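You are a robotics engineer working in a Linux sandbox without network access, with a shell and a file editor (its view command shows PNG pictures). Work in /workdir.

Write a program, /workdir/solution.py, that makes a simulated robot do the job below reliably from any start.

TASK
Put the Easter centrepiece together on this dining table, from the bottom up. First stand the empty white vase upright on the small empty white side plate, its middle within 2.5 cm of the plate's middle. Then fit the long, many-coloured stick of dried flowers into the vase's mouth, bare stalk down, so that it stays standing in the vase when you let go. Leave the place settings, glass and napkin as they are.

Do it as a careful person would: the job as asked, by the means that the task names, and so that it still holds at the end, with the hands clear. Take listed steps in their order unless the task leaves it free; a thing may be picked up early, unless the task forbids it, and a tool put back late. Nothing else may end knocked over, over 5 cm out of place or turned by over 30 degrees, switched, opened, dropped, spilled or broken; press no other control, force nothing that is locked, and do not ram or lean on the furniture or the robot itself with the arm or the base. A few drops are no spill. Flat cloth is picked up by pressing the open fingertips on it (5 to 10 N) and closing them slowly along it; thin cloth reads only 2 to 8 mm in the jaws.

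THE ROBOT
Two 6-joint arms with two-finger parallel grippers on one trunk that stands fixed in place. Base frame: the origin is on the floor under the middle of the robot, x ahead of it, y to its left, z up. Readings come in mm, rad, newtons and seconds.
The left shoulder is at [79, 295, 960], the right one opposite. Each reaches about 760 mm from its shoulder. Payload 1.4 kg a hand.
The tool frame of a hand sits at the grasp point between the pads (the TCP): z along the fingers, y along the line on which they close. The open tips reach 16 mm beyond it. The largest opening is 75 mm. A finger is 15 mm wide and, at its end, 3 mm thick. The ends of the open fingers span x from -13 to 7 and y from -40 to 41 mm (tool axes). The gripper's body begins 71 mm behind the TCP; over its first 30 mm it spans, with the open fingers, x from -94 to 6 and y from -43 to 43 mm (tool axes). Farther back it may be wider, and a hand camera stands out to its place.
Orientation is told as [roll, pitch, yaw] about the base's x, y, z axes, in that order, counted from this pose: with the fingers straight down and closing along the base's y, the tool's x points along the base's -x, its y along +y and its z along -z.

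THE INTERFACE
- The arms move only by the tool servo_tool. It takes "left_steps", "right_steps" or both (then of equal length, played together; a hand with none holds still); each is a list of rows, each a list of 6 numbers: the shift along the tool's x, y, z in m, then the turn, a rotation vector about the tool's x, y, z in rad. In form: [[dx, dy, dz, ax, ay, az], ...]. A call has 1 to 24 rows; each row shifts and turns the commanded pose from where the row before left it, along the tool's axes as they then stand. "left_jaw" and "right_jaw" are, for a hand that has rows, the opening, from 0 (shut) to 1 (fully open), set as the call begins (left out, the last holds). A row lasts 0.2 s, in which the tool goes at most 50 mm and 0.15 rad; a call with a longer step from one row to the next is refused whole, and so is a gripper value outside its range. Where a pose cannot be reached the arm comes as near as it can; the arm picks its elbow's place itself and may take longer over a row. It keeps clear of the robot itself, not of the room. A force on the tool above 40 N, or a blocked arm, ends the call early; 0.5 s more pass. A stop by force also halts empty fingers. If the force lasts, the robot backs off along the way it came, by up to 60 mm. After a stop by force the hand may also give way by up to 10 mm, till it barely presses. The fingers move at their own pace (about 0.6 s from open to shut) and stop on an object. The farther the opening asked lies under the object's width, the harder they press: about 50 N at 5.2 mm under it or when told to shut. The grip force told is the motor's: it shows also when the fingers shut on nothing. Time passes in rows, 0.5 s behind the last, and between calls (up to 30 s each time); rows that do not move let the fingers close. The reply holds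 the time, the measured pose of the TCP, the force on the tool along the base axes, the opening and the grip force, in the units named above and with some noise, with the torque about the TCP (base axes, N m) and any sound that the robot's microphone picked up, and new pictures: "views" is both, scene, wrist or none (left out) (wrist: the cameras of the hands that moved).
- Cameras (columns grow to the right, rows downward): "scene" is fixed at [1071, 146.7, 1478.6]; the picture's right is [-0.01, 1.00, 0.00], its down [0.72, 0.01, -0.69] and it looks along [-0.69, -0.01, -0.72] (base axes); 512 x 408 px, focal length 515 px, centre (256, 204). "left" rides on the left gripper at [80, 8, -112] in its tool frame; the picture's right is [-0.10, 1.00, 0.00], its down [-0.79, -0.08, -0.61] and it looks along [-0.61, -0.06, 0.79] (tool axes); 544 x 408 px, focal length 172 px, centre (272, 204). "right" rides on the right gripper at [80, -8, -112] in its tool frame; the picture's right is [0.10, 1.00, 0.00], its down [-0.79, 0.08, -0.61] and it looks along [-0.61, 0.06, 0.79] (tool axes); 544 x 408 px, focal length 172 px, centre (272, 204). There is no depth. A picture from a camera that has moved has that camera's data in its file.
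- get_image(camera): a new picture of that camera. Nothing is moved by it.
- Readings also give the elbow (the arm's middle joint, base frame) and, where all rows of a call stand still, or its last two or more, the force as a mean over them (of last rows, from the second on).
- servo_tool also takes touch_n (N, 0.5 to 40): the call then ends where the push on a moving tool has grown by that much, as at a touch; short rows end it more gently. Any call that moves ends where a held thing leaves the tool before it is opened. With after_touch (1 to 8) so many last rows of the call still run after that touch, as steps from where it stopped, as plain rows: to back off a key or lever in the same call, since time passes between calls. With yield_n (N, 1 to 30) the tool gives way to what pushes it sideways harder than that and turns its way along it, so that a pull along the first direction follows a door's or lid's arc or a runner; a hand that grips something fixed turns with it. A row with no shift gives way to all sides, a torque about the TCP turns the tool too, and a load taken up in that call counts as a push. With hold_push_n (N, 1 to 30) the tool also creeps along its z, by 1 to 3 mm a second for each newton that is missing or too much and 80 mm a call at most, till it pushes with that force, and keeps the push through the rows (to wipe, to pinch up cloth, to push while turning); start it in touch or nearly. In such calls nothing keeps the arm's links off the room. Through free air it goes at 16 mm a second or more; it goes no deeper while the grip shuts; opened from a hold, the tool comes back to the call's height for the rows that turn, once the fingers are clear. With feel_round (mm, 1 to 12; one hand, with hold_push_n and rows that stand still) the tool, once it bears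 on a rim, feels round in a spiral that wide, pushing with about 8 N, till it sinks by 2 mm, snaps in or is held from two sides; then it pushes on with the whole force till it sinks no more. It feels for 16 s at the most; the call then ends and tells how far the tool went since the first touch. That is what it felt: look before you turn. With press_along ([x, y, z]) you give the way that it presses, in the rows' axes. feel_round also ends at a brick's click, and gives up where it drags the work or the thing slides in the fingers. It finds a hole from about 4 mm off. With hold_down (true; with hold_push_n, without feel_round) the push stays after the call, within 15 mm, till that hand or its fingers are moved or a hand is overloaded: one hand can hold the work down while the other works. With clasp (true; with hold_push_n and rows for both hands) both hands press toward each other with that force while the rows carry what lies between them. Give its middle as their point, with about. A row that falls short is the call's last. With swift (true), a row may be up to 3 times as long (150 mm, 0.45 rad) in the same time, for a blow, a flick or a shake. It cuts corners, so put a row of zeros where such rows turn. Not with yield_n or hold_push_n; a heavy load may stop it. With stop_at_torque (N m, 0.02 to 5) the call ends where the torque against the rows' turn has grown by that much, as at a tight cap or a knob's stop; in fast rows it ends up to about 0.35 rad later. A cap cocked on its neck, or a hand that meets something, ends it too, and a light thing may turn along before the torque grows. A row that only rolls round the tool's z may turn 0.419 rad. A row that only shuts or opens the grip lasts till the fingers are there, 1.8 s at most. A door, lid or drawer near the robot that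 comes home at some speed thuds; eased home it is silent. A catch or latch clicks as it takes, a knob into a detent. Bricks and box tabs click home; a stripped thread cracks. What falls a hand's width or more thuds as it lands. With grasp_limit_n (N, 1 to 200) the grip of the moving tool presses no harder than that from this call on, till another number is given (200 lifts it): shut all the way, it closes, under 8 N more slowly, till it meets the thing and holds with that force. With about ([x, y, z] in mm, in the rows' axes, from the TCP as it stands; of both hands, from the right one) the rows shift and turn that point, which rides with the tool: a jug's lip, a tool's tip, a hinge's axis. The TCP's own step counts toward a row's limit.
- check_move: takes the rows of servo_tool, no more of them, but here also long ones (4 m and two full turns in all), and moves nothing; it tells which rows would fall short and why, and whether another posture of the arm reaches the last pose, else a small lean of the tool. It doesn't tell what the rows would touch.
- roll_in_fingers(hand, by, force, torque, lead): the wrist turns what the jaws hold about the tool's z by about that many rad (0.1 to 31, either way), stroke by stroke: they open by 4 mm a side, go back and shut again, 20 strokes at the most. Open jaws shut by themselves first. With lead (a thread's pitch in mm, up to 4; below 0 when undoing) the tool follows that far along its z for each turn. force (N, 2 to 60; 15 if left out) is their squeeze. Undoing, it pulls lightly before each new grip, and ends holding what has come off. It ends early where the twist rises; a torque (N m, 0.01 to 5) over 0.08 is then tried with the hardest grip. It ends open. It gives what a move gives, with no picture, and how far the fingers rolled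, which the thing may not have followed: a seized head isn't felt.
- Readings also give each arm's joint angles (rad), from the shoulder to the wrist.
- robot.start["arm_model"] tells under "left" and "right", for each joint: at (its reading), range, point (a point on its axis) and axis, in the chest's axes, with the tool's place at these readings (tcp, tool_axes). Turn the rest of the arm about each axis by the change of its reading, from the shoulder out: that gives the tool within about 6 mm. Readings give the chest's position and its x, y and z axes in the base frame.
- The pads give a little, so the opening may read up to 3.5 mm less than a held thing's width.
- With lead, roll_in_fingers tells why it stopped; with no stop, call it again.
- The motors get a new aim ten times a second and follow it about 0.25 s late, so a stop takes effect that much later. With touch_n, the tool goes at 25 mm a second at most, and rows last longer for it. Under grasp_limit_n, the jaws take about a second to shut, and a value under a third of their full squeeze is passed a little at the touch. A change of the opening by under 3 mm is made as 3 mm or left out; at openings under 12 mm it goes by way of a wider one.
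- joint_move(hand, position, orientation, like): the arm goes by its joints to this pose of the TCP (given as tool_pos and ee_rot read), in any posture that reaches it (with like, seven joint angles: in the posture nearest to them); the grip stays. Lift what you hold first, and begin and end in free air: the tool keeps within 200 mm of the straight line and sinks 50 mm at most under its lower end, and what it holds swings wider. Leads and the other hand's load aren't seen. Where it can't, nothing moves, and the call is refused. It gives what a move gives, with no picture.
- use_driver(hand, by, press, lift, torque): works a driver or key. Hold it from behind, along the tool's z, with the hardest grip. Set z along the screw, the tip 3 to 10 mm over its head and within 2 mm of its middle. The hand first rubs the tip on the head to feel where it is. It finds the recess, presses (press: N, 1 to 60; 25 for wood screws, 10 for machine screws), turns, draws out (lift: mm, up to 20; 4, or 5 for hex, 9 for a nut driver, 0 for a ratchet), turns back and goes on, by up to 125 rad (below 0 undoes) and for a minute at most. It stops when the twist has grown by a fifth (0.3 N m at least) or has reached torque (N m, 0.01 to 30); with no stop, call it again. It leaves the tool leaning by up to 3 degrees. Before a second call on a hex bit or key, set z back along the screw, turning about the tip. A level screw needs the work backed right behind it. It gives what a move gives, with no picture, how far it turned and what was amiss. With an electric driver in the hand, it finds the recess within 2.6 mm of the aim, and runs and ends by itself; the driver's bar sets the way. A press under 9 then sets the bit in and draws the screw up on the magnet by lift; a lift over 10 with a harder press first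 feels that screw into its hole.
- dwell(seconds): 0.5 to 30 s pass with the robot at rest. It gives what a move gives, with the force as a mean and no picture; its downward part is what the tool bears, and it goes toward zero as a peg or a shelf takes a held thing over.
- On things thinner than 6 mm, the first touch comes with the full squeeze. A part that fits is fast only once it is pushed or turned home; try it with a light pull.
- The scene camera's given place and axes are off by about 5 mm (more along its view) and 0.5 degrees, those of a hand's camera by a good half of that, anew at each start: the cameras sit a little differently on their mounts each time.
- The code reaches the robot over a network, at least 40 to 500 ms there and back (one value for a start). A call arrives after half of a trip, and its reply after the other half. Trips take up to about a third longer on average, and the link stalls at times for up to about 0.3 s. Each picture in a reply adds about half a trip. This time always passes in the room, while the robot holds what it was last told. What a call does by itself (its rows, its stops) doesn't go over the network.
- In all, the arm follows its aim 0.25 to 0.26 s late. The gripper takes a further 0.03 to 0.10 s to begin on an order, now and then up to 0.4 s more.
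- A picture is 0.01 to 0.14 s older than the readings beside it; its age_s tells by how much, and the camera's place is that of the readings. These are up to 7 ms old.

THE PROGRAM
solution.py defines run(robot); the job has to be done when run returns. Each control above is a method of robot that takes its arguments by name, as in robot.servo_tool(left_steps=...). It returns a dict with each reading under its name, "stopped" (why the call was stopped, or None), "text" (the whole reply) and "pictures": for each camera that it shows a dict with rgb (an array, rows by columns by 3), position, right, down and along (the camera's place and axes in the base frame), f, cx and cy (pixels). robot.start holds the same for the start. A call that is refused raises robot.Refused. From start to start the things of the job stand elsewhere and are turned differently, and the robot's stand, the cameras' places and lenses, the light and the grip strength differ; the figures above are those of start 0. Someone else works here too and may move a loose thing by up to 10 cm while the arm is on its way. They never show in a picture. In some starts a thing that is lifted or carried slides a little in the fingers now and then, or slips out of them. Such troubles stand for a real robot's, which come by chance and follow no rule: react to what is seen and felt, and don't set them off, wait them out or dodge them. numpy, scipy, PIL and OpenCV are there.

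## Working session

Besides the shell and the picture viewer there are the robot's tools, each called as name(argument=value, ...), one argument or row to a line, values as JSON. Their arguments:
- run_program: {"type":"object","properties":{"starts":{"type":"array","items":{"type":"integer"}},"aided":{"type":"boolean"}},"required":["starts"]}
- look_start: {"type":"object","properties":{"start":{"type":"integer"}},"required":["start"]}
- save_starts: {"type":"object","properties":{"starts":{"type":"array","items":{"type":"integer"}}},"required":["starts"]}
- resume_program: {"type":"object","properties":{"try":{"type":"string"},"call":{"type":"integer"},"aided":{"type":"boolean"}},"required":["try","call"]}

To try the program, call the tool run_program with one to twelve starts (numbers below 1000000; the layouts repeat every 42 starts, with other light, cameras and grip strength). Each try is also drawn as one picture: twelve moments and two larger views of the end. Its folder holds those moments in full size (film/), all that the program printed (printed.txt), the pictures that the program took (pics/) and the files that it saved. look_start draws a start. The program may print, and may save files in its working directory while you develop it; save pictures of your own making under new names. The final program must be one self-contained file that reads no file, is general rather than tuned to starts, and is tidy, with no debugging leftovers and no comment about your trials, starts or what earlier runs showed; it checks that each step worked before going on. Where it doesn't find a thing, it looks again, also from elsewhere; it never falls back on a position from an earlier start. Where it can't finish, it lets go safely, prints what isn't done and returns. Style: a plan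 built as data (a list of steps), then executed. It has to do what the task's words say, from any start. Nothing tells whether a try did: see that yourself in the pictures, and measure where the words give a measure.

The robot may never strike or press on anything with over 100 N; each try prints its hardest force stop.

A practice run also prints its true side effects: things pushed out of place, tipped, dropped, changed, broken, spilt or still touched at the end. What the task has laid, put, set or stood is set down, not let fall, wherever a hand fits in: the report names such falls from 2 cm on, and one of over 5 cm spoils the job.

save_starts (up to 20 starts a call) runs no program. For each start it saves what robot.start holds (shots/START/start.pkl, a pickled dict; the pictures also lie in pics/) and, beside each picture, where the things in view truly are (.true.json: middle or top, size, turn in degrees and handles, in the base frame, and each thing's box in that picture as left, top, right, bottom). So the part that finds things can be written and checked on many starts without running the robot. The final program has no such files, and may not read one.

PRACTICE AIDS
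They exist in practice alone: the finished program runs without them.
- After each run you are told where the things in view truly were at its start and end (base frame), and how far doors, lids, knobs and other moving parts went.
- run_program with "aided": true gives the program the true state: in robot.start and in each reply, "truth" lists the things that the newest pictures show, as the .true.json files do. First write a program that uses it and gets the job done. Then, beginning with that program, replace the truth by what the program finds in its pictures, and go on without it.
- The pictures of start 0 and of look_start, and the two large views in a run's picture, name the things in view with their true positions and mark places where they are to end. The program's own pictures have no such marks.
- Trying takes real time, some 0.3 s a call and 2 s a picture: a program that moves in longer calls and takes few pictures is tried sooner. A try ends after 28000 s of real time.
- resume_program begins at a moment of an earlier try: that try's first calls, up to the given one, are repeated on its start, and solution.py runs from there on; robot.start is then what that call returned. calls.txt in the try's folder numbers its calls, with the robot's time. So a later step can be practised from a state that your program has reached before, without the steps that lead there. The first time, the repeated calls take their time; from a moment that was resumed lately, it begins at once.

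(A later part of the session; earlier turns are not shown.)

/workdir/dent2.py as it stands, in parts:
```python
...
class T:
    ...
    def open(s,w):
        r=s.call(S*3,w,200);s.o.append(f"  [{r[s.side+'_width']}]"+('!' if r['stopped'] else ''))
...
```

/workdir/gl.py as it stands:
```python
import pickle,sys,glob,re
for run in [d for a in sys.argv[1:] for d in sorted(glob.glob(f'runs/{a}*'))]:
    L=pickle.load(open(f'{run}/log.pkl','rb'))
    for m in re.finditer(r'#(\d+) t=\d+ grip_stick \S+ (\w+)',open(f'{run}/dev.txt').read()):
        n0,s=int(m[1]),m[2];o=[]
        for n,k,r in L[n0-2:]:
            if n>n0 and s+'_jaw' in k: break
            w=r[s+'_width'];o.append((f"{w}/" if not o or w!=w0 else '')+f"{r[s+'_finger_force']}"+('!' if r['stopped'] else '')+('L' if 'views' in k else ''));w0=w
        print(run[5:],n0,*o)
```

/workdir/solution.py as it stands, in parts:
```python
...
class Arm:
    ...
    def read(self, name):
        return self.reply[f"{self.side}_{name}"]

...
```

resume_program(
  try="126_start180",
  call=61,
)

```text
start 180: the program ran to its end; ended at 312 s after 113 calls; force stops 0; side effects: easter palm broken; picture: runs/132_start180/film.png
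truly, at the start (base frame, mm): vase middle [687.0, 223.0, 820.0], turned -157.0 degrees; side plate middle [488.0, -64.0, 768.0], turned 135.0 degrees; dried flower palm middle [429.0, 12.0, 775.0], turned -135.0 degrees; tall glass middle [352.0, 76.0, 828.0], turned 135.0 degrees; boiled egg half middle [395.0, 309.0, 777.0], turned 39.0 degrees; soup plate middle [382.0, 322.0, 784.0], turned 126.0 degrees; folded daffodil napkin middle [374.0, 45.0, 837.0], turned -133.0 degrees; soup spoon middle [206.0, 223.0, 766.0], turned -42.0 degrees; glass charger plate middle [382.0, 325.0, 770.0], turned -154.0 degrees; sausage slice middle [386.0, 353.0, 773.0], turned 135.0 degrees; fork middle [490.0, 498.0, 766.0], turned -48.0 degrees; fork middle [682.0, -262.0, 766.0], turned 137.0 degrees
truly, at the end (base frame, mm): vase middle [491.0, -65.0, 824.0], turned -165.0 degrees; side plate middle [488.0, -64.0, 768.0], turned 135.0 degrees; dried flower palm middle [591.0, 171.0, 776.0], turned -133.0 degrees; folded daffodil napkin middle [374.0, 45.0, 837.0], turned -133.0 degrees; tall glass middle [352.0, 76.0, 828.0], turned 135.0 degrees; boiled egg half middle [395.0, 309.0, 777.0], turned 39.0 degrees; soup plate middle [382.0, 322.0, 784.0], turned 126.0 degrees; glass charger plate middle [382.0, 325.0, 770.0], turned -154.0 degrees; sausage slice middle [386.0, 353.0, 773.0], turned 135.0 degrees; sausage slice middle [794.0, -57.0, 773.0], turned 135.0 degrees; glass charger plate middle [792.0, -85.0, 770.0], turned 118.0 degrees; soup plate middle [793.0, -84.0, 784.0], turned -70.0 degrees; fork middle [682.0, -262.0, 766.0], turned 137.0 degrees; soup spoon middle [206.0, 223.0, 766.0], turned -42.0 degrees; boiled egg half middle [806.0, -100.0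, 777.0], turned 43.0 degrees; fork middle [490.0, 498.0, 766.0], turned -48.0 degrees
```

```bash
cd /workdir && cp good_v10.py solution.py; cat $(ls -d runs/*_start180 | tail -1)/dent.txt
```

```text
32.3/0.1>30.3/1.1,1.2 32.3/0.0>28.9/1.5,1.8 32.0/0.7>29.9/0.1,0.1 32.0/0.0>28.2/0.9,28.6/0.5* 30.3/0.0>26.5/1.0,0.9 28.6/0.1>25.8/1.6,1.8 28.9/0.1>25.5/1.8,2.2 28.6/0.3>25.2/2.7,2.6 28.2/0.9>26.9/0.0,0.1 28.6/0.0>24.8/0.3,25.2/0.6* 26.9/0.0>24.1/0.2,0.4 26.2/0.1>23.5/0.9,1.1 25.2/0.0>22.8/1.9,1.9 25.8/0.2>22.1/2.5,1.6 25.2/0.0>23.8/1.0,0.1 25.8/0.1>22.1/0.8,25.2/0.1* 27.2/0.2>23.1/0.0,23.5/0.1* 26.2/0.1>22.4/0.7,24.5/0.1* 26.5/0.1>22.4/0.1,25.5/0.1* 27.5/0.2>23.8/0.0,26.9/0.0* 28.6/0.0>25.5/0.1,0.1 27.5/0.0>23.5/0.0,0.1 25.5/0.0>21.8/0.6,0.6 23.8/0.2>20.1/1.9,1.7 23.1/0.0>19.7/2.5,2.2
```

```bash
cd /workdir && python3 ser3.py 073,074 | cut -c1-900; grep -n "def ease" -A16 src_v5/e_motion.py src_v6/e_motion.py src_v3/e_motion.py 2>/dev/null | cut -c1-170 | head -40
```

```text
073 43 32.9/0.1 32.9/0.1 32.9/0.1 32.9/0.0 32.9/0.1 32.9/0.0 32.9/0.1 32.9/0.0 32.9/0.1 32.9/0.1 32.9/0.1 32.9/0.0 32.9/0.0 32.9/0.1 32.9/0.1 32.9/0.1 32.9/0.0 32.9/0.1 32.9/0.0 32.9/0.1 32.9/0.1 32.9/0.1 32.9/0.0 32.9/0.0 32.9/0.1 32.9/0.1 32.9/0.1 32.9/0.0 32.9/0.0 32.9/0.1 32.9/0.0 32.9/0.0 32.9/0.0 32.9/0.1 32.9/0.0 32.9/0.0 32.9/0.0 32.9/0.1 32.9/0.1 26.6/2.0 26.4/1.7 21.9/2.1 20.6/0.0
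 odd 524 [0: 32.9/0.1 3.4 36.8/0.1 1.6s] [0: 32.9/0.1 3.4 36.8/0.0 1.6s] [0: 32.9/0.2 3.4 36.8/0.1 1.6s] [0: 32.9/0.0 3.4 36.8/0.0 1.5s] [0: 32.9/0.1 3.4 36.8/0.0 1.0s] [0: 32.9/0.0 3.4 36.8/0.1 1.5s] [0: 32.9/0.0 3.4 36.8/0.0 1.5s] [0: 32.9/0.1 3.4 36.8/0.0 1.5s] [0: 32.9/0.0 3.4 36.8/0.1 1.0s] [0: 32.9/0.0 3.4 36.8/0.1 1.5s] [0: 32.9/0.1 3.4 36.8/0.1 1.6s] [0: 32.9/0.0 3.4 36.8/0.0 1.5s] [0: 32.9/0.2 3.4 36.8/0.0 1.6s] [1: 32.9/0.1 3.4 36.8/0.1 1.6s] [1: 32.9/0.1 3.4 36.8/0.1 1.1s] [1: 32.9/0.0 3.4 36.8/0.1 1.6s] [1: 32.9/0.1 3.4 36.8/0.0 1.1s] [1: 32.9/0.1 3.4 36.8/0.1 1.6s] [1: 32.9/0.0 3.4 36.8/0.1 1.6s] [1: 32.9/0.1 3.4 36.8/0.1 1.5s] [1: 32.9/0.0 3.4 36.8/0.0 1.6s] [1: 32.9/0.1 3.4 36.8/0.2 1.0s] [1: 32.9/0.0 3.4 36.8/0.1 1.6s] [1: 32.9/0.1 3.4 36.8/0.1 1.5s] [1: 32.9/0.0 3.4 36.8/0.0 1.1s] [1: 32.9/0.0 3.4 36.8/0.1 1.5s] [2: 32.9/0.1 3.4 36.8/0.0 1.6s] [2: 32.9/0.1 3.4 36.8/0.0 1
074 50 28.6/2.0 27.2/2.9 27.4/2.7 27.2/2.8 27.4/2.6 32.3/0.2 26.9/2.6 25.7/1.8 29.8/0.0 30.8/0.1 30.8/0.0 30.8/0.1 30.8/0.0 30.8/0.1 30.8/0.1 30.8/0.1 30.8/0.1 30.8/0.1 30.8/0.0 30.8/0.0 30.8/0.1 30.8/0.1 29.8/0.1 29.8/0.1 26.7/0.0 22.4/2.0 29.6/0.0 28.6/0.1 28.6/0.0 21.1/3.3 30.1/0.1 33.2/0.0 33.2/0.0 28.1/0.0 28.1/0.0 23.0/1.7 29.1/0.1 29.1/0.0 29.1/0.1 28.1/0.0 28.1/0.0 22.6/1.7 21.6/3.2 31.6/0.1 22.4/0.9 32.5/0.1 23.3/0.5 27.4/0.0 31.1/0.1 30.1/0.1
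 odd 418 [0: 34.2/0.1 -3.6 28.7/2.7 1.0s] [1: 33.0/0.1 -3.6 28.6/1.1! 1.6s] [1: 28.6/1.6 3.4 32.5/0.1 0.9s] [1: 31.6/0.1 -3.6 29.2/0.0 1.5s] [1: 29.2/0.0 3.4 32.8/0.0 1.1s] [2: 32.5/0.0 -3.6 27.4/2.9 0.9s] [3: 31.5/0.2 3.4 35.4/0.1 1.0s] [3: 32.0/0.1 -3.6 27.2/2.2! 1.6s] [4: 32.5/0.1 -3.6 27.4/2.5 1.5s] [5: 35.4/0.0 -3.6 32.3/0.0 1.0s] [5: 35.4/0.0 -3.6 32.3/0.1 1.5s] [5: 35.4/0.0 -3.6 32.3/0.0 1.0s] [5: 35.4/0.0 -3.6 32.3/0.1 0.9s] [5: 35.4/0.0 -3.6 32.3/0.1 0.9s] [5: 35.4/0.0 -3.6 32.3/0.1 0.9s] [5: 35.4/0.1 -3.6 32.3/0.0 0.9s] [5: 35.4/0.0 -3.6 32.3/0.1 0.9s] [5: 35.4/0.0 -3.6 32.3/0.0 1.4s] [5: 35.4/0.1 -3.6 32.3/0.1 1.4s] [5: 35.4/0.1 -3.6 32.3/0.1 1.4s] [5: 35.4/0.0 -3.6 32.3/0.0 1.4s] [5: 35.4/0.2 -3.6 32.3/0.2 1.4s] [6: 35.4/0.0 -3.6 32.3/0.1 1.5s] [6: 35.4/0.1 -3.6 32.3/0.0 0.9s] [6: 35.4/0.0 -3.6 32.3/0.0 0.9s] [6: 35.4/0.0 -3.6 32.3/0.1 0.9s] [6: 35.4/0.1 -3.6 32.3/0.0 0.9s] [
```

```bash
cd /workdir && cp good_v10.py solution.py && python3 - <<'E'
import ast,re,collections
s=open('solution.py').read();t=ast.parse(s)
names=collections.Counter(re.findall(r'[A-Za-z_]\w*',s))
d=set()
for n in ast.walk(t):
    if isinstance(n,(ast.FunctionDef,ast.ClassDef)): d.add(n.name)
    if isinstance(n,ast.Name) and isinstance(n.ctx,ast.Store): d.add(n.id)
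    if isinstance(n,ast.Attribute) and isinstance(n.ctx,ast.Store): d.add(n.attr)
print('used once:',[x for x in d if names[x]==1])
print([l for l in s.splitlines() if re.search(r'open\(|pickle|truth|print\(|sleep|trial|\bstart \d|import ',l)])
print('blank runs',[m.start() for m in re.finditer(r'\n{4,}',s)])
E
```

```text
used once: ['run']
['from collections import namedtuple', 'from contextlib import suppress', 'from functools import lru_cache', 'import cv2', 'import numpy as np', 'from scipy.spatial.transform import Rotation', '            print("Setback:", setback)', '            print("Giving up:", dead_end)', '        print("Not done:", goal.wording)']
blank runs []
```

run_program(
  starts=[199,241,242,243,244,245,246,247,248,249,250,251],
)

```text
start 199: the program ran to its end; ended at 349 s after 152 calls; force stops 0; side effects: none; picture: runs/133_start199/film.png
truly, at the start (base frame, mm): vase middle [703.0, 216.0, 820.0], turned 40.0 degrees; side plate middle [488.0, -64.0, 768.0], turned 135.0 degrees; dried flower palm middle [429.0, 12.0, 775.0], turned -135.0 degrees; tall glass middle [352.0, 76.0, 828.0], turned 135.0 degrees; boiled egg half middle [395.0, 309.0, 777.0], turned 39.0 degrees; soup plate middle [382.0, 322.0, 784.0], turned 126.0 degrees; soup spoon middle [206.0, 223.0, 766.0], turned -42.0 degrees; folded daffodil napkin middle [374.0, 45.0, 837.0], turned -133.0 degrees; glass charger plate middle [382.0, 325.0, 770.0], turned -154.0 degrees; sausage slice middle [386.0, 353.0, 773.0], turned 135.0 degrees; fork middle [490.0, 498.0, 766.0], turned -48.0 degrees
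truly, at the end (base frame, mm): vase middle [492.0, -63.0, 824.0], turned 12.0 degrees; side plate middle [488.0, -64.0, 768.0], turned 135.0 degrees; dried flower palm middle [534.0, -31.0, 928.0], turned 29.0 degrees; vase top [492.0, -63.0, 770.0], turned 12.0 degrees; boiled egg half middle [395.0, 309.0, 777.0], turned 39.0 degrees; soup plate middle [382.0, 322.0, 784.0], turned 126.0 degrees; glass charger plate middle [382.0, 325.0, 770.0], turned -154.0 degrees; sausage slice middle [386.0, 353.0, 773.0], turned 135.0 degrees; tall glass middle [352.0, 76.0, 828.0], turned 135.0 degrees; folded daffodil napkin middle [374.0, 45.0, 837.0], turned -133.0 degrees; fork middle [490.0, 498.0, 766.0], turned -48.0 degrees; fork middle [682.0, -262.0, 766.0], turned 137.0 degrees; soup spoon middle [206.0, 223.0, 766.0], turned -42.0 degrees; tall glass middle [789.0, 504.0, 828.0], turned 135.0 degrees; folded daffodil napkin middle [817.0, 485.0, 837.0], turned -140.0 degrees; sausage slice middle [794.0, -57.0, 773.0], turned 135.0 degrees
Setback: stopped in row 7 (left hand): the held thing left the tool; the commanded pose is now the measured one
Setback: the vase is no longer where it was

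start 241: the program ran to its end; ended at 302 s after 134 calls; force stops 0; side effects: none; picture: runs/133_start241/film.png
truly, at the start (base frame, mm): vase middle [703.0, 216.0, 820.0], turned 40.0 degrees; side plate middle [488.0, -64.0, 768.0], turned 135.0 degrees; dried flower palm middle [429.0, 12.0, 775.0], turned -135.0 degrees; boiled egg half middle [395.0, 309.0, 777.0], turned 39.0 degrees; soup plate middle [382.0, 322.0, 784.0], turned 126.0 degrees; tall glass middle [352.0, 76.0, 828.0], turned 135.0 degrees; soup spoon middle [206.0, 223.0, 766.0], turned -42.0 degrees; glass charger plate middle [382.0, 325.0, 770.0], turned -154.0 degrees; sausage slice middle [386.0, 353.0, 773.0], turned 135.0 degrees; folded daffodil napkin middle [374.0, 45.0, 837.0], turned -133.0 degrees; fork middle [490.0, 498.0, 766.0], turned -48.0 degrees
truly, at the end (base frame, mm): vase middle [490.0, -67.0, 824.0], turned 20.0 degrees; side plate middle [488.0, -64.0, 768.0], turned 135.0 degrees; dried flower palm middle [517.0, -20.0, 927.0], turned 55.0 degrees; vase top [490.0, -67.0, 770.0], turned 20.0 degrees; boiled egg half middle [395.0, 309.0, 777.0], turned 39.0 degrees; soup plate middle [382.0, 322.0, 784.0], turned 126.0 degrees; glass charger plate middle [382.0, 325.0, 770.0], turned -154.0 degrees; sausage slice middle [386.0, 353.0, 773.0], turned 135.0 degrees; tall glass middle [352.0, 76.0, 828.0], turned 135.0 degrees; soup spoon middle [206.0, 223.0, 766.0], turned -42.0 degrees; folded daffodil napkin middle [374.0, 45.0, 837.0], turned -133.0 degrees; fork middle [490.0, 498.0, 766.0], turned -48.0 degrees; fork middle [682.0, -262.0, 766.0], turned 137.0 degrees

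start 242: the program ran to its end; ended at 301 s after 135 calls; force stops 0; side effects: none; picture: runs/133_start242/film.png
truly, at the start (base frame, mm): vase middle [684.0, 273.0, 820.0], turned 144.0 degrees; side plate middle [488.0, 7.0, 768.0], turned 135.0 degrees; dried flower palm middle [429.0, 82.0, 775.0], turned -135.0 degrees; vase top [684.0, 273.0, 766.0], turned 144.0 degrees; tall glass middle [352.0, 146.0, 828.0], turned 135.0 degrees; folded daffodil napkin middle [374.0, 115.0, 837.0], turned -133.0 degrees; soup spoon middle [206.0, 294.0, 766.0], turned -42.0 degrees; boiled egg half middle [395.0, 380.0, 777.0], turned 39.0 degrees; soup plate middle [382.0, 393.0, 784.0], turned 126.0 degrees; glass charger plate middle [382.0, 396.0, 770.0], turned -154.0 degrees; sausage slice middle [386.0, 424.0, 773.0], turned 135.0 degrees; fork middle [490.0, 569.0, 766.0], turned -48.0 degrees
truly, at the end (base frame, mm): vase middle [491.0, 9.0, 824.0], turned 124.0 degrees; side plate middle [488.0, 7.0, 768.0], turned 135.0 degrees; dried flower palm middle [514.0, 53.0, 930.0], turned 61.0 degrees; vase top [491.0, 9.0, 770.0], turned 124.0 degrees; boiled egg half middle [395.0, 380.0, 777.0], turned 39.0 degrees; soup plate middle [382.0, 393.0, 784.0], turned 126.0 degrees; glass charger plate middle [382.0, 396.0, 770.0], turned -154.0 degrees; sausage slice middle [386.0, 424.0, 773.0], turned 135.0 degrees; tall glass middle [352.0, 146.0, 828.0], turned 135.0 degrees; soup spoon middle [206.0, 294.0, 766.0], turned -42.0 degrees; folded daffodil napkin middle [374.0, 115.0, 837.0], turned -133.0 degrees; fork middle [682.0, -191.0, 766.0], turned 137.0 degrees; fork middle [490.0, 569.0, 766.0], turned -48.0 degrees

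start 243: the program ran to its end; ended at 321 s after 138 calls; force stops 0; side effects: none; picture: runs/133_start243/film.png
truly, at the start (base frame, mm): vase middle [654.0, 186.0, 820.0], turned -123.0 degrees; side plate middle [488.0, -64.0, 768.0], turned 135.0 degrees; dried flower palm middle [429.0, 12.0, 775.0], turned -135.0 degrees; folded daffodil napkin middle [374.0, 45.0, 837.0], turned -133.0 degrees; boiled egg half middle [395.0, 309.0, 777.0], turned 39.0 degrees; soup plate middle [382.0, 322.0, 784.0], turned 126.0 degrees; tall glass middle [352.0, 76.0, 828.0], turned 135.0 degrees; soup spoon middle [206.0, 223.0, 766.0], turned -42.0 degrees; glass charger plate middle [382.0, 325.0, 770.0], turned -154.0 degrees; sausage slice middle [386.0, 353.0, 773.0], turned 135.0 degrees; fork middle [490.0, 498.0, 766.0], turned -48.0 degrees
truly, at the end (base frame, mm): vase middle [491.0, -64.0, 824.0], turned -154.0 degrees; side plate middle [488.0, -64.0, 768.0], turned 135.0 degrees; dried flower palm middle [536.0, -35.0, 926.0], turned 30.0 degrees; vase top [491.0, -64.0, 770.0], turned -154.0 degrees; boiled egg half middle [395.0, 309.0, 777.0], turned 39.0 degrees; soup plate middle [382.0, 322.0, 784.0], turned 126.0 degrees; glass charger plate middle [382.0, 325.0, 770.0], turned -154.0 degrees; sausage slice middle [386.0, 353.0, 773.0], turned 135.0 degrees; tall glass middle [352.0, 76.0, 828.0], turned 135.0 degrees; folded daffodil napkin middle [374.0, 45.0, 837.0], turned -133.0 degrees; fork middle [490.0, 498.0, 766.0], turned -48.0 degrees; soup spoon middle [206.0, 223.0, 766.0], turned -42.0 degrees; fork middle [682.0, -262.0, 766.0], turned 137.0 degrees; tall glass middle [789.0, 504.0, 828.0],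 turned 135.0 degrees
Setback: the vase is no longer where it was

start 244: the program ran to its end; ended at 268 s after 118 calls; force stops 0; side effects: none; picture: runs/133_start244/film.png
truly, at the start (base frame, mm): vase middle [609.0, 216.0, 820.0], turned 157.0 degrees; side plate middle [453.0, -28.0, 768.0], turned 135.0 degrees; dried flower palm middle [394.0, 47.0, 775.0], turned -135.0 degrees; vase top [609.0, 216.0, 766.0], turned 157.0 degrees; boiled egg half middle [360.0, 344.0, 777.0], turned 39.0 degrees; soup plate middle [346.0, 357.0, 784.0], turned 126.0 degrees; glass charger plate middle [346.0, 361.0, 770.0], turned -154.0 degrees; sausage slice middle [351.0, 388.0, 773.0], turned 135.0 degrees; tall glass middle [317.0, 111.0, 828.0], turned 135.0 degrees; folded daffodil napkin middle [338.0, 80.0, 837.0], turned -133.0 degrees; soup spoon middle [171.0, 258.0, 766.0], turned -42.0 degrees; fork middle [455.0, 534.0, 766.0], turned -48.0 degrees; fork middle [647.0, -226.0, 766.0], turned 137.0 degrees
truly, at the end (base frame, mm): vase middle [453.0, -32.0, 824.0], turned 139.0 degrees; side plate middle [453.0, -28.0, 768.0], turned 135.0 degrees; dried flower palm middle [485.0, 11.0, 926.0], turned 52.0 degrees; vase top [453.0, -32.0, 770.0], turned 139.0 degrees; boiled egg half middle [360.0, 344.0, 777.0], turned 39.0 degrees; soup plate middle [346.0, 357.0, 784.0], turned 126.0 degrees; glass charger plate middle [346.0, 361.0, 770.0], turned -154.0 degrees; sausage slice middle [351.0, 388.0, 773.0], turned 135.0 degrees; tall glass middle [317.0, 111.0, 828.0], turned 135.0 degrees; folded daffodil napkin middle [338.0, 80.0, 837.0], turned -133.0 degrees; soup spoon middle [171.0, 258.0, 766.0],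 turned -42.0 degrees; fork middle [455.0, 534.0, 766.0], turned -48.0 degrees; fork middle [647.0, -226.0, 766.0], turned 137.0 degrees; tall glass middle [753.0, 540.0, 828.0], turned 135.0 degrees

start 245: the program ran to its end; ended at 349 s after 152 calls; force stops 0; side effects: none; picture: runs/133_start245/film.png
truly, at the start (base frame, mm): vase middle [635.0, 243.0, 820.0], turned -50.0 degrees; side plate middle [453.0, -28.0, 768.0], turned 135.0 degrees; dried flower palm middle [394.0, 47.0, 775.0], turned -135.0 degrees; boiled egg half middle [360.0, 344.0, 777.0], turned 39.0 degrees; soup plate middle [346.0, 357.0, 784.0], turned 126.0 degrees; folded daffodil napkin middle [338.0, 80.0, 837.0], turned -133.0 degrees; glass charger plate middle [346.0, 361.0, 770.0], turned -154.0 degrees; sausage slice middle [351.0, 388.0, 773.0], turned 135.0 degrees; tall glass middle [317.0, 111.0, 828.0], turned 135.0 degrees; soup spoon middle [171.0, 258.0, 766.0], turned -42.0 degrees; fork middle [455.0, 534.0, 766.0], turned -48.0 degrees
truly, at the end (base frame, mm): vase middle [450.0, -28.0, 824.0], turned -113.0 degrees; side plate middle [453.0, -28.0, 768.0], turned 135.0 degrees; dried flower palm middle [481.0, 16.0, 928.0], turned 47.0 degrees; vase top [450.0, -28.0, 770.0], turned -113.0 degrees; boiled egg half middle [360.0, 344.0, 777.0], turned 39.0 degrees; soup plate middle [346.0, 357.0, 784.0], turned 126.0 degrees; glass charger plate middle [346.0, 361.0, 770.0], turned -154.0 degrees; sausage slice middle [351.0, 388.0, 773.0], turned 135.0 degrees; tall glass middle [317.0, 111.0, 828.0], turned 135.0 degrees; folded daffodil napkin middle [338.0, 80.0, 837.0], turned -133.0 degrees; fork middle [455.0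, 534.0, 766.0], turned -48.0 degrees; soup spoon middle [171.0, 258.0, 766.0], turned -42.0 degrees; fork middle [647.0, -226.0, 766.0], turned 137.0 degrees; tall glass middle [753.0, 540.0, 828.0], turned 135.0 degrees; folded daffodil napkin middle [782.0, 520.0, 837.0], turned -140.0 degrees
Setback: the vase is no longer where it was
Setback: stopped in row 6 (left hand): the held thing left the tool; the commanded pose is now the measured one
Setback: stopped in row 3 (left hand): the held thing left the tool; the commanded pose is now the measured one

start 246: the program ran to its end; ended at 417 s after 197 calls; force stops 0; side effects: easter palm broken; picture: runs/133_start246/film.png
truly, at the start (base frame, mm): vase middle [723.0, 175.0, 820.0], turned -137.0 degrees; side plate middle [559.0, -64.0, 768.0], turned 135.0 degrees; dried flower palm middle [500.0, 12.0, 775.0], turned -135.0 degrees; vase top [723.0, 175.0, 766.0], turned -137.0 degrees; soup spoon middle [277.0, 223.0, 766.0], turned -42.0 degrees; tall glass middle [423.0, 76.0, 828.0], turned 135.0 degrees; soup plate middle [452.0, 322.0, 784.0], turned 126.0 degrees; boiled egg half middle [466.0, 309.0, 777.0], turned 39.0 degrees; folded daffodil napkin middle [444.0, 45.0, 837.0], turned -133.0 degrees; glass charger plate middle [453.0, 325.0, 770.0], turned -154.0 degrees; sausage slice middle [457.0, 353.0, 773.0], turned 135.0 degrees; fork middle [561.0, 498.0, 766.0], turned -48.0 degrees
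truly, at the end (base frame, mm): vase middle [559.0, -67.0, 824.0], turned -152.0 degrees; side plate middle [559.0, -64.0, 768.0], turned 135.0 degrees; dried flower palm middle [607.0, -39.0, 925.0], turned 29.0 degrees; vase top [559.0, -67.0, 770.0], turned -152.0 degrees; boiled egg half middle [466.0, 309.0, 777.0], turned 39.0 degrees; soup plate middle [452.0, 322.0, 784.0], turned 126.0 degrees; glass charger plate middle [453.0, 325.0, 770.0], turned -154.0 degrees; sausage slice middle [457.0, 353.0, 773.0], turned 135.0 degrees; tall glass middle [423.0, 76.0, 828.0], turned 135.0 degrees; folded daffodil napkin middle [444.0, 45.0, 837.0], turned -133.0 degrees; fork middle [561.0, 498.0, 766.0], turned -48.0 degrees; soup spoon middle [277.0, 223.0, 766.0], turned -42.0 degrees; fork middle [753.0, -262.0, 766.0], turned 137.0 degrees; tall glass middle [859.0, 504.0, 828.0], turned 135.0 degrees; folded daffodil napkin middle [888.0, 485.0, 837.0], turned -140.0 degrees
Setback: the fingers have too little hold on the stick

start 247: the program ran to its end; ended at 246 s after 121 calls; force stops 0; side effects: none; picture: runs/133_start247/film.png
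truly, at the start (base frame, mm): vase middle [675.0, 267.0, 820.0], turned -32.0 degrees; side plate middle [453.0, -28.0, 768.0], turned 135.0 degrees; dried flower palm middle [394.0, 47.0, 775.0], turned -135.0 degrees; folded daffodil napkin middle [338.0, 80.0, 837.0], turned -133.0 degrees; tall glass middle [317.0, 111.0, 828.0], turned 135.0 degrees; boiled egg half middle [360.0, 344.0, 777.0], turned 39.0 degrees; soup plate middle [346.0, 357.0, 784.0], turned 126.0 degrees; glass charger plate middle [346.0, 361.0, 770.0], turned -154.0 degrees; soup spoon middle [171.0, 258.0, 766.0], turned -42.0 degrees; sausage slice middle [351.0, 388.0, 773.0], turned 135.0 degrees; fork middle [455.0, 534.0, 766.0], turned -48.0 degrees; fork middle [647.0, -226.0, 766.0], turned 137.0 degrees
truly, at the end (base frame, mm): vase middle [454.0, -32.0, 824.0], turned -62.0 degrees; side plate middle [453.0, -28.0, 768.0], turned 135.0 degrees; dried flower palm middle [492.0, 6.0, 928.0], turned 41.0 degrees; vase top [454.0, -32.0, 770.0], turned -62.0 degrees; boiled egg half middle [360.0, 344.0, 777.0], turned 39.0 degrees; soup plate middle [346.0, 357.0, 784.0], turned 126.0 degrees; glass charger plate middle [346.0, 361.0, 770.0], turned -154.0 degrees; sausage slice middle [351.0, 388.0, 773.0], turned 135.0 degrees; tall glass middle [317.0, 111.0, 828.0], turned 135.0 degrees; folded daffodil napkin middle [338.0, 80.0, 837.0], turned -133.0 degrees; fork middle [455.0, 534.0, 766.0], turned -48.0 degrees; soup spoon middle [171.0, 258.0, 766.0], turned -42.0 degrees; fork middle [647.0, -226.0, 766.0], turned 137.0 degrees; tall glass middle [753.0, 540.0, 828.0], turned 135.0 degrees

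start 248: the program ran to its end; ended at 280 s after 133 calls; force stops 0; side effects: none; picture: runs/133_start248/film.png
truly, at the start (base frame, mm): vase middle [646.0, 164.0, 820.0], turned -54.0 degrees; side plate middle [488.0, -64.0, 768.0], turned 135.0 degrees; dried flower palm middle [429.0, 12.0, 775.0], turned -135.0 degrees; tall glass middle [352.0, 76.0, 828.0], turned 135.0 degrees; folded daffodil napkin middle [374.0, 45.0, 837.0], turned -133.0 degrees; soup spoon middle [206.0, 223.0, 766.0], turned -42.0 degrees; boiled egg half middle [395.0, 309.0, 777.0], turned 39.0 degrees; soup plate middle [382.0, 322.0, 784.0], turned 126.0 degrees; glass charger plate middle [382.0, 325.0, 770.0], turned -154.0 degrees; sausage slice middle [386.0, 353.0, 773.0], turned 135.0 degrees; fork middle [490.0, 498.0, 766.0], turned -48.0 degrees
truly, at the end (base frame, mm): vase middle [488.0, -68.0, 824.0], turned -82.0 degrees; side plate middle [488.0, -64.0, 768.0], turned 135.0 degrees; dried flower palm middle [522.0, -25.0, 925.0], turned 53.0 degrees; vase top [488.0, -68.0, 770.0], turned -82.0 degrees; boiled egg half middle [395.0, 309.0, 777.0], turned 39.0 degrees; soup plate middle [382.0, 322.0, 784.0], turned 126.0 degrees; glass charger plate middle [382.0, 325.0, 770.0], turned -154.0 degrees; sausage slice middle [386.0, 353.0, 773.0], turned 135.0 degrees; tall glass middle [352.0, 76.0, 828.0], turned 135.0 degrees; folded daffodil napkin middle [374.0, 45.0, 837.0], turned -133.0 degrees; soup spoon middle [206.0, 223.0, 766.0], turned -42.0 degrees; fork middle [490.0, 498.0, 766.0], turned -48.0 degrees; fork middle [682.0, -262.0, 766.0], turned 137.0 degrees; tall glass middle [789.0, 504.0, 828.0], turned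 135.0 degrees
Setback: the vase is no longer where it was

start 249: the program ran to its end; ended at 290 s after 118 calls; force stops 0; side effects: none; picture: runs/133_start249/film.png
truly, at the start (base frame, mm): vase middle [680.0, 203.0, 820.0], turned -39.0 degrees; side plate middle [523.0, -28.0, 768.0], turned 135.0 degrees; dried flower palm middle [464.0, 47.0, 775.0], turned -135.0 degrees; folded daffodil napkin middle [409.0, 80.0, 837.0], turned -133.0 degrees; tall glass middle [387.0, 111.0, 828.0], turned 135.0 degrees; sausage slice middle [422.0, 388.0, 773.0], turned 135.0 degrees; soup plate middle [417.0, 357.0, 784.0], turned 126.0 degrees; glass charger plate middle [417.0, 361.0, 770.0], turned -154.0 degrees; boiled egg half middle [430.0, 344.0, 777.0], turned 39.0 degrees; soup spoon middle [242.0, 258.0, 766.0], turned -42.0 degrees; fork middle [525.0, 534.0, 766.0], turned -48.0 degrees
truly, at the end (base frame, mm): vase middle [524.0, -31.0, 824.0], turned -56.0 degrees; side plate middle [523.0, -28.0, 768.0], turned 135.0 degrees; dried flower palm middle [568.0, -1.0, 926.0], turned 33.0 degrees; vase top [524.0, -31.0, 770.0], turned -56.0 degrees; boiled egg half middle [430.0, 344.0, 777.0], turned 39.0 degrees; soup plate middle [417.0, 357.0, 784.0], turned 126.0 degrees; glass charger plate middle [417.0, 361.0, 770.0], turned -154.0 degrees; sausage slice middle [422.0, 388.0, 773.0], turned 135.0 degrees; tall glass middle [387.0, 111.0, 828.0], turned 135.0 degrees; soup spoon middle [242.0, 258.0, 766.0], turned -42.0 degrees; folded daffodil napkin middle [409.0, 80.0, 837.0], turned -133.0 degrees; fork middle [525.0, 534.0, 766.0], turned -48.0 degrees; fork middle [718.0, -226.0, 766.0], turned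 137.0 degrees

start 250: the program ran to its end; ended at 348 s after 197 calls; force stops 0; side effects: none; picture: runs/133_start250/film.png
truly, at the start (base frame, mm): vase middle [716.0, 166.0, 820.0], turned 39.0 degrees; side plate middle [559.0, -64.0, 768.0], turned 135.0 degrees; dried flower palm middle [500.0, 12.0, 775.0], turned -135.0 degrees; soup spoon middle [277.0, 223.0, 766.0], turned -42.0 degrees; tall glass middle [423.0, 76.0, 828.0], turned 135.0 degrees; folded daffodil napkin middle [444.0, 45.0, 837.0], turned -133.0 degrees; soup plate middle [452.0, 322.0, 784.0], turned 126.0 degrees; boiled egg half middle [466.0, 309.0, 777.0], turned 39.0 degrees; glass charger plate middle [453.0, 325.0, 770.0], turned -154.0 degrees; sausage slice middle [457.0, 353.0, 773.0], turned 135.0 degrees
truly, at the end (base frame, mm): vase middle [560.0, -67.0, 824.0], turned 26.0 degrees; side plate middle [559.0, -64.0, 768.0], turned 135.0 degrees; dried flower palm middle [593.0, -30.0, 930.0], turned 45.0 degrees; vase top [560.0, -67.0, 770.0], turned 26.0 degrees; boiled egg half middle [466.0, 309.0, 777.0], turned 39.0 degrees; soup plate middle [452.0, 322.0, 784.0], turned 126.0 degrees; glass charger plate middle [453.0, 325.0, 770.0], turned -154.0 degrees; sausage slice middle [457.0, 353.0, 773.0], turned 135.0 degrees; tall glass middle [423.0, 76.0, 828.0], turned 135.0 degrees; folded daffodil napkin middle [444.0, 45.0, 837.0], turned -133.0 degrees; fork middle [561.0, 498.0, 766.0], turned -48.0 degrees; fork middle [753.0, -262.0, 766.0], turned 137.0 degrees; soup spoon middle [277.0, 223.0, 766.0], turned -42.0 degrees; tall glass middle [859.0, 504.0, 828.0], turned 135.0 degrees; folded daffodil napkin middle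 [888.0, 485.0, 837.0], turned -140.0 degrees
Setback: the fingers have too little hold on the stick

start 251: the program ran to its end; ended at 353 s after 177 calls; force stops 0; side effects: none; picture: runs/133_start251/film.png
truly, at the start (base frame, mm): vase middle [716.0, 181.0, 820.0], turned -70.0 degrees; side plate middle [559.0, -64.0, 768.0], turned 135.0 degrees; dried flower palm middle [500.0, 12.0, 775.0], turned -135.0 degrees; tall glass middle [423.0, 76.0, 828.0], turned 135.0 degrees; folded daffodil napkin middle [444.0, 45.0, 837.0], turned -133.0 degrees; sausage slice middle [457.0, 353.0, 773.0], turned 135.0 degrees; soup plate middle [452.0, 322.0, 784.0], turned 126.0 degrees; soup spoon middle [277.0, 223.0, 766.0], turned -42.0 degrees; glass charger plate middle [453.0, 325.0, 770.0], turned -154.0 degrees; boiled egg half middle [466.0, 309.0, 777.0], turned 39.0 degrees; fork middle [561.0, 498.0, 766.0], turned -48.0 degrees
truly, at the end (base frame, mm): vase middle [561.0, -67.0, 824.0], turned -100.0 degrees; side plate middle [559.0, -64.0, 768.0], turned 135.0 degrees; dried flower palm middle [605.0, -38.0, 926.0], turned 33.0 degrees; vase top [561.0, -67.0, 770.0], turned -100.0 degrees; boiled egg half middle [466.0, 309.0, 777.0], turned 39.0 degrees; soup plate middle [452.0, 322.0, 784.0], turned 126.0 degrees; glass charger plate middle [453.0, 325.0, 770.0], turned -154.0 degrees; sausage slice middle [457.0, 353.0, 773.0], turned 135.0 degrees; tall glass middle [423.0, 76.0, 828.0], turned 135.0 degrees; folded daffodil napkin middle [444.0, 45.0, 837.0], turned -133.0 degrees; fork middle [561.0, 498.0, 766.0], turned -48.0 degrees; soup spoon middle [277.0, 223.0, 766.0], turned -42.0 degrees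; fork middle [753.0, -262.0, 766.0], turned 137.0 degrees; tall glass middle [859.0, 504.0, 828.0], turned 135.0 degrees; folded daffodil napkin middle [888.0, 485.0, 837.0], turned -140.0 degrees
Setback: the vase has slipped out of the fingers
Setback: stopped in row 7 (left hand): the held thing left the tool; the commanded pose is now the measured one
```

```bash
cd /workdir; cp dev.py solution.py
```

```text
(no output)
```

run_program(
  starts=[179,246,250,251],
  aided=true,
)

```text
start 179: the program ran to its end; ended at 337 s after 202 calls; force stops 0; side effects: none; picture: runs/134_start179/film.png
truly, at the start (base frame, mm): vase middle [731.0, 199.0, 820.0], turned 112.0 degrees; side plate middle [559.0, -64.0, 768.0], turned 135.0 degrees; dried flower palm middle [500.0, 12.0, 775.0], turned -135.0 degrees; soup spoon middle [277.0, 223.0, 766.0], turned -42.0 degrees; tall glass middle [423.0, 76.0, 828.0], turned 135.0 degrees; folded daffodil napkin middle [444.0, 45.0, 837.0], turned -133.0 degrees; soup plate middle [452.0, 322.0, 784.0], turned 126.0 degrees; boiled egg half middle [466.0, 309.0, 777.0], turned 39.0 degrees; glass charger plate middle [453.0, 325.0, 770.0], turned -154.0 degrees; sausage slice middle [457.0, 353.0, 773.0], turned 135.0 degrees; fork middle [561.0, 498.0, 766.0], turned -48.0 degrees
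truly, at the end (base frame, mm): vase middle [562.0, -66.0, 824.0], turned 105.0 degrees; side plate middle [559.0, -64.0, 768.0], turned 135.0 degrees; dried flower palm middle [597.0, -30.0, 930.0], turned 47.0 degrees; vase top [562.0, -66.0, 770.0], turned 105.0 degrees; boiled egg half middle [466.0, 309.0, 777.0], turned 39.0 degrees; soup plate middle [452.0, 322.0, 784.0], turned 126.0 degrees; glass charger plate middle [453.0, 325.0, 770.0], turned -154.0 degrees; sausage slice middle [457.0, 353.0, 773.0], turned 135.0 degrees; tall glass middle [423.0, 76.0, 828.0], turned 135.0 degrees; folded daffodil napkin middle [444.0, 45.0, 837.0], turned -133.0 degrees; fork middle [561.0, 498.0, 766.0], turned -48.0 degrees; soup spoon middle [277.0, 223.0, 766.0], turned -42.0 degrees; fork middle [753.0, -262.0, 766.0], turned 137.0 degrees; tall glass middle [859.0, 504.0, 828.0], turned 135.0 degrees; folded daffodil napkin middle [888.0, 485.0, 837.0], turned -140.0 degrees
Setback: the fingers have too little hold on the stick

start 246: the program ran to its end; ended at 293 s after 127 calls; force stops 0; side effects: none; picture: runs/134_start246/film.png
truly, at the start (base frame, mm): vase middle [723.0, 175.0, 820.0], turned -137.0 degrees; side plate middle [559.0, -64.0, 768.0], turned 135.0 degrees; dried flower palm middle [500.0, 12.0, 775.0], turned -135.0 degrees; vase top [723.0, 175.0, 766.0], turned -137.0 degrees; soup spoon middle [277.0, 223.0, 766.0], turned -42.0 degrees; tall glass middle [423.0, 76.0, 828.0], turned 135.0 degrees; soup plate middle [452.0, 322.0, 784.0], turned 126.0 degrees; boiled egg half middle [466.0, 309.0, 777.0], turned 39.0 degrees; folded daffodil napkin middle [444.0, 45.0, 837.0], turned -133.0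 degrees; glass charger plate middle [453.0, 325.0, 770.0], turned -154.0 degrees; sausage slice middle [457.0, 353.0, 773.0], turned 135.0 degrees; fork middle [561.0, 498.0, 766.0], turned -48.0 degrees
truly, at the end (base frame, mm): vase middle [559.0, -66.0, 824.0], turned -155.0 degrees; side plate middle [559.0, -64.0, 768.0], turned 135.0 degrees; dried flower palm middle [604.0, -38.0, 926.0], turned 29.0 degrees; vase top [559.0, -66.0, 770.0], turned -155.0 degrees; boiled egg half middle [466.0, 309.0, 777.0], turned 39.0 degrees; soup plate middle [452.0, 322.0, 784.0], turned 126.0 degrees; glass charger plate middle [453.0, 325.0, 770.0], turned -154.0 degrees; sausage slice middle [457.0, 353.0, 773.0], turned 135.0 degrees; tall glass middle [423.0, 76.0, 828.0], turned 135.0 degrees; folded daffodil napkin middle [444.0, 45.0, 837.0], turned -133.0 degrees; fork middle [561.0, 498.0, 766.0], turned -48.0 degrees; soup spoon middle [277.0, 223.0, 766.0], turned -42.0 degrees; fork middle [753.0, -262.0, 766.0], turned 137.0 degrees; tall glass middle [859.0, 504.0, 828.0], turned 135.0 degrees; folded daffodil napkin middle [888.0, 485.0, 837.0], turned -140.0 degrees

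start 250: the program ran to its end; ended at 318 s after 184 calls; force stops 0; side effects: none; picture: runs/134_start250/film.png
truly, at the start (base frame, mm): vase middle [716.0, 166.0, 820.0], turned 39.0 degrees; side plate middle [559.0, -64.0, 768.0], turned 135.0 degrees; dried flower palm middle [500.0, 12.0, 775.0], turned -135.0 degrees; soup spoon middle [277.0, 223.0, 766.0], turned -42.0 degrees; tall glass middle [423.0, 76.0, 828.0], turned 135.0 degrees; folded daffodil napkin middle [444.0, 45.0, 837.0], turned -133.0 degrees; soup plate middle [452.0, 322.0, 784.0], turned 126.0 degrees; boiled egg half middle [466.0, 309.0, 777.0], turned 39.0 degrees; glass charger plate middle [453.0, 325.0, 770.0], turned -154.0 degrees; sausage slice middle [457.0, 353.0, 773.0], turned 135.0 degrees
truly, at the end (base frame, mm): vase middle [561.0, -67.0, 824.0], turned 23.0 degrees; side plate middle [559.0, -65.0, 768.0], turned 136.0 degrees; dried flower palm middle [610.0, -44.0, 925.0], turned 24.0 degrees; vase top [561.0, -67.0, 770.0], turned 23.0 degrees; boiled egg half middle [466.0, 309.0, 777.0], turned 39.0 degrees; soup plate middle [452.0, 322.0, 784.0], turned 126.0 degrees; glass charger plate middle [453.0, 325.0, 770.0], turned -154.0 degrees; sausage slice middle [457.0, 353.0, 773.0], turned 135.0 degrees; tall glass middle [423.0, 76.0, 828.0], turned 135.0 degrees; folded daffodil napkin middle [444.0, 45.0, 837.0], turned -133.0 degrees; fork middle [561.0, 498.0, 766.0], turned -48.0 degrees; soup spoon middle [277.0, 223.0, 766.0], turned -42.0 degrees; fork middle [753.0, -262.0, 766.0], turned 137.0 degrees; tall glass middle [859.0, 504.0, 828.0], turned 135.0 degrees; folded daffodil napkin middle [888.0, 485.0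, 837.0], turned -140.0 degrees; sausage slice middle [865.0, -57.0, 773.0], turned 135.0 degrees
Setback: the fingers have too little hold on the stick

start 251: the program ran to its end; ended at 283 s after 146 calls; force stops 0; side effects: none; picture: runs/134_start251/film.png
truly, at the start (base frame, mm): vase middle [716.0, 181.0, 820.0], turned -70.0 degrees; side plate middle [559.0, -64.0, 768.0], turned 135.0 degrees; dried flower palm middle [500.0, 12.0, 775.0], turned -135.0 degrees; tall glass middle [423.0, 76.0, 828.0], turned 135.0 degrees; folded daffodil napkin middle [444.0, 45.0, 837.0], turned -133.0 degrees; sausage slice middle [457.0, 353.0, 773.0], turned 135.0 degrees; soup plate middle [452.0, 322.0, 784.0], turned 126.0 degrees; soup spoon middle [277.0, 223.0, 766.0], turned -42.0 degrees; glass charger plate middle [453.0, 325.0, 770.0], turned -154.0 degrees; boiled egg half middle [466.0, 309.0, 777.0], turned 39.0 degrees; fork middle [561.0, 498.0, 766.0], turned -48.0 degrees
truly, at the end (base frame, mm): vase middle [562.0, -68.0, 824.0], turned -78.0 degrees; side plate middle [559.0, -65.0, 768.0], turned 136.0 degrees; dried flower palm middle [608.0, -42.0, 927.0], turned 24.0 degrees; vase top [562.0, -68.0, 770.0], turned -78.0 degrees; boiled egg half middle [466.0, 309.0, 777.0], turned 39.0 degrees; soup plate middle [452.0, 322.0, 784.0], turned 126.0 degrees; glass charger plate middle [453.0, 325.0, 770.0], turned -154.0 degrees; sausage slice middle [457.0, 353.0, 773.0], turned 135.0 degrees; tall glass middle [423.0, 76.0, 828.0], turned 135.0 degrees; folded daffodil napkin middle [444.0, 45.0, 837.0], turned -133.0 degrees; fork middle [561.0, 498.0, 766.0], turned -48.0 degrees; soup spoon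 middle [277.0, 223.0, 766.0], turned -42.0 degrees; fork middle [753.0, -262.0, 766.0], turned 137.0 degrees; tall glass middle [859.0, 504.0, 828.0], turned 135.0 degrees; folded daffodil napkin middle [888.0, 485.0, 837.0], turned -140.0 degrees
Setback: stopped in row 7 (left hand): the held thing left the tool; the commanded pose is now the measured one
```

```bash
cd /workdir && cp good_v10.py solution.py; for d in runs/134_*; do echo $d; grep -A1 "straddle.* w 4[78]\|SETBACK\|drag_stick" $d/dev.txt | grep -v "^--\|look" | cut -c1-170; grep "HELD.* s " $d/dev.txt | head -1 | cut -c1-200; done; python3 gl.py 134 | cut -c1-260
```

```text
runs/134_start179
#42 t=116 drag_stick 5.8s left tcp [657, 202, 893] miss [-1, 0, -4] q [-0.17, 1.03, 0.71, 0.85, 0.2, 0.97] w 12.9 g 0.0 F [-9.3, 1.8, -4.1]
#53 t=148 straddle 0.0s left tcp [637, 146, 785] miss [0, -1, 0] q [-0.33, 1.08, 1.08, 0.58, 0.01, -1.98] w 48.4 g 0.1 F [2.7, -1.1, 2.1]
       hold [202, 0, 46] [-0.98, 0.0, -0.17] tilt 23
   SETBACK stopped in row 1 (left hand): the held thing left the tool; the commanded pose is now the measured one
#84 t=178 take_hold 0.0s left tcp [636, 146, 784] miss [0, -1, 0] q [-0.33, 1.09, 1.08, 0.58, 0.01, -1.98] w 27.0 g 1.4 F [0.8, -0.2, -0.4]
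   SETBACK the fingers have too little hold on the stick
#103 t=196 back_out 0.0s left tcp [620, 151, 876] miss [-2, 1, -3] q [-0.33, 0.89, 1.07, 0.8, 0.02, -1.98] w 51.8 g 0.0 F [-0.5, 0.4, -3.1]
#114 t=230 straddle 0.0s left tcp [639, 154, 787] miss [1, 2, 2] q [-0.31, 1.1, 1.07, 0.59, 0.01, -1.99] w 47.7 g 0.0 F [-8.0, 1.8, 2.7]
       hold [202, 0, 46] [-0.98, 0.0, -0.17] tilt 23
   SETBACK stopped in row 1 (left hand): the held thing left the tool; the commanded pose is now the measured one
   SETBACK stopped in row 1 (left hand): the held thing left the tool; the commanded pose is now the measured one
#160 t=272 take_hold 0.0s left tcp [640, 153, 783] miss [0, 0, 0] q [-0.31, 1.1, 1.06, 0.58, 0.02, -1.99] w 25.3 g 1.8 F [-0.3, 0.0, 1.0]
       HELD [0.61 0.29 0.49] [ 0.   -0.01 -0.01] [-2. -0. -1. -2.  4. -0.] s 205 w 25.3 tilt 89 [658, 178, 871] err [-4, 3, -1] 7 [854.0, 891.0]
runs/134_start246
#43 t=135 drag_stick 5.9s left tcp [671, 212, 894] miss [-1, -1, -3] q [-0.16, 1.03, 0.71, 0.86, 0.2, 0.97] w 12.5 g 0.0 F [12.7, -2.0, -0.5]
#55 t=174 straddle 0.0s left tcp [635, 135, 784] miss [0, 0, -1] q [-0.32, 1.09, 1.02, 0.71, -0.14, -1.95] w 47.9 g 0.0 F [-5.9, 3.6, 1.7]
       hold [222, 0, 10] [-1.0, 0.0, -0.0] tilt 20
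       HELD [0.58 0.17 0.51] [ 0. -0.  0.] [-1. -0. -2. -2. -1. -0.] s 221 w 27.7 tilt 90 [663, 167, 885] err [0, -1, -1] 1 [871.0, 902.0]
runs/134_start250
#42 t=117 drag_stick 6.1s left tcp [658, 200, 895] miss [-2, 0, -2] q [-0.18, 1.06, 0.67, 0.87, 0.21, 0.98] w 13.0 g 0.1 F [-4.8, 0.5, -3.3]
#54 t=150 straddle 0.0s left tcp [641, 148, 783] miss [-1, -1, -3] q [-0.33, 1.12, 1.02, 0.62, 0.01, -1.98] w 48.1 g 0.0 F [-6.9, 2.9, 2.5]
       hold [202, 0, 46] [-0.98, 0.0, -0.17] tilt 22
   SETBACK the fingers have too little hold on the stick
#100 t=194 back_out 0.0s left tcp [624, 152, 878] miss [-3, 0, -2] q [-0.34, 0.92, 1.01, 0.84, 0.01, -1.98] w 52.5 g 0.1 F [-5.3, 2.3, -2.5]
#111 t=227 straddle 0.0s left tcp [631, 138, 787] miss [0, 0, 1] q [-0.35, 1.08, 1.07, 0.6, 0.02, -1.96] w 48.1 g 0.0 F [-0.2, -1.3, 1.5]
       hold [219, 0, 49] [-0.98, 0.0, -0.17] tilt 23
   SETBACK stopped in row 1 (left hand): the held thing left the tool; the commanded pose is now the measured one
#143 t=256 take_hold 0.0s left tcp [631, 137, 784] miss [0, 0, 0] q [-0.35, 1.08, 1.08, 0.59, 0.02, -1.96] w 26.8 g 1.8 F [0.0, -0.4, 0.5]
       HELD [0.66 0.23 0.54] [0. 0. 0.] [ 1. -0.  0. -1.  2. -1.] s 225 w 26.8 tilt 90 [663, 175, 874] err [-1, -1, -2] 2 [859.0, 892.0]
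runs/134_start251
   SETBACK stopped in row 7 (left hand): the held thing left the tool; the commanded pose is now the measured one
#21 t=51 back_out 0.0s left tcp [678, 146, 1018] miss [-1, 0, -2] q [-0.23, 0.92, 0.61, 0.67, -0.08, -0.07] w 51.8 g 0.1 F [-2.9, 0.4, -3.3]
#63 t=157 drag_stick 5.7s left tcp [657, 202, 892] miss [-2, 2, -5] q [-0.16, 1.05, 0.67, 0.87, 0.2, 0.97] w 13.2 g 0.1 F [-3.0, 1.4, -3.5]
#74 t=189 straddle 0.0s left tcp [632, 136, 785] miss [0, 1, -1] q [-0.35, 1.09, 1.06, 0.61, 0.03, -1.95] w 47.6 g 0.1 F [3.5, -0.9, 0.9]
       hold [219, 0, 49] [-0.98, 0.0, -0.17] tilt 22
       HELD [0.58 0.37 0.54] [ 0.    0.01 -0.01] [-1. -0.  2. -2.  2. -0.] s 223 w 27.4 tilt 90 [651, 157, 873] err [-3, -1, -3] 2 [858.0, 893.0]
134_start179 84 27.0/1.3 1.4 26.9/0.4 0.7 0.7 1.5 0.9 0.4 0.3 0.7 0.9 0.8 0.4 0.2 0.7 26.7/0.5
134_start179 160 25.3/1.5 1.8 2.1 2.0 2.9 2.3 2.1 2.0 2.2 1.8 1.8 1.6 1.7 2.4 2.4 2.0 2.0 2.7 2.2L 2.0 2.1 2.1 2.2 1.9 1.7L 1.6 2.2 1.9 1.7 1.6 1.8L 2.2 1.6 1.8 2.0
134_start246 86 27.7/1.7 1.8 1.7 1.8 1.5 1.3 1.4 1.5 2.0 1.2 1.7 1.8 1.9 1.8 1.6 0.7 1.5 2.3 2.0L 1.6 1.3 1.6 2.0 2.0 1.6L 1.7 1.8 1.2 2.0 1.7 2.1L 1.7 0.9 1.5 27.4/0.8
134_start250 85 27.6/1.4 1.6 27.3/0.6 0.9 0.2 0.4 0.8 0.2 0.6 0.8 1.0 0.2
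134_start250 143 26.8/2.0 1.8 1.8 2.5 1.8 2.0 2.2 1.5 2.3 1.9 2.5 2.4 2.2 2.1 1.5 1.9 1.6 1.9 1.9L 2.1 2.0 2.0 1.7 1.3 1.5L 1.5 1.2 1.2 1.4 0.8 0.9L 1.3 1.2 1.1 0.8
134_start251 105 27.4/1.6 1.8 1.5 1.1 1.8 1.3 1.1 1.6 1.8 2.1 1.2 1.4 1.8 1.6 1.6 1.8 2.0 1.9 1.7L 2.0 1.8 1.3 1.6 0.8 1.1L 1.4 1.5 1.9 1.6 1.4 1.2L 1.3 2.3 1.8 1.1
```

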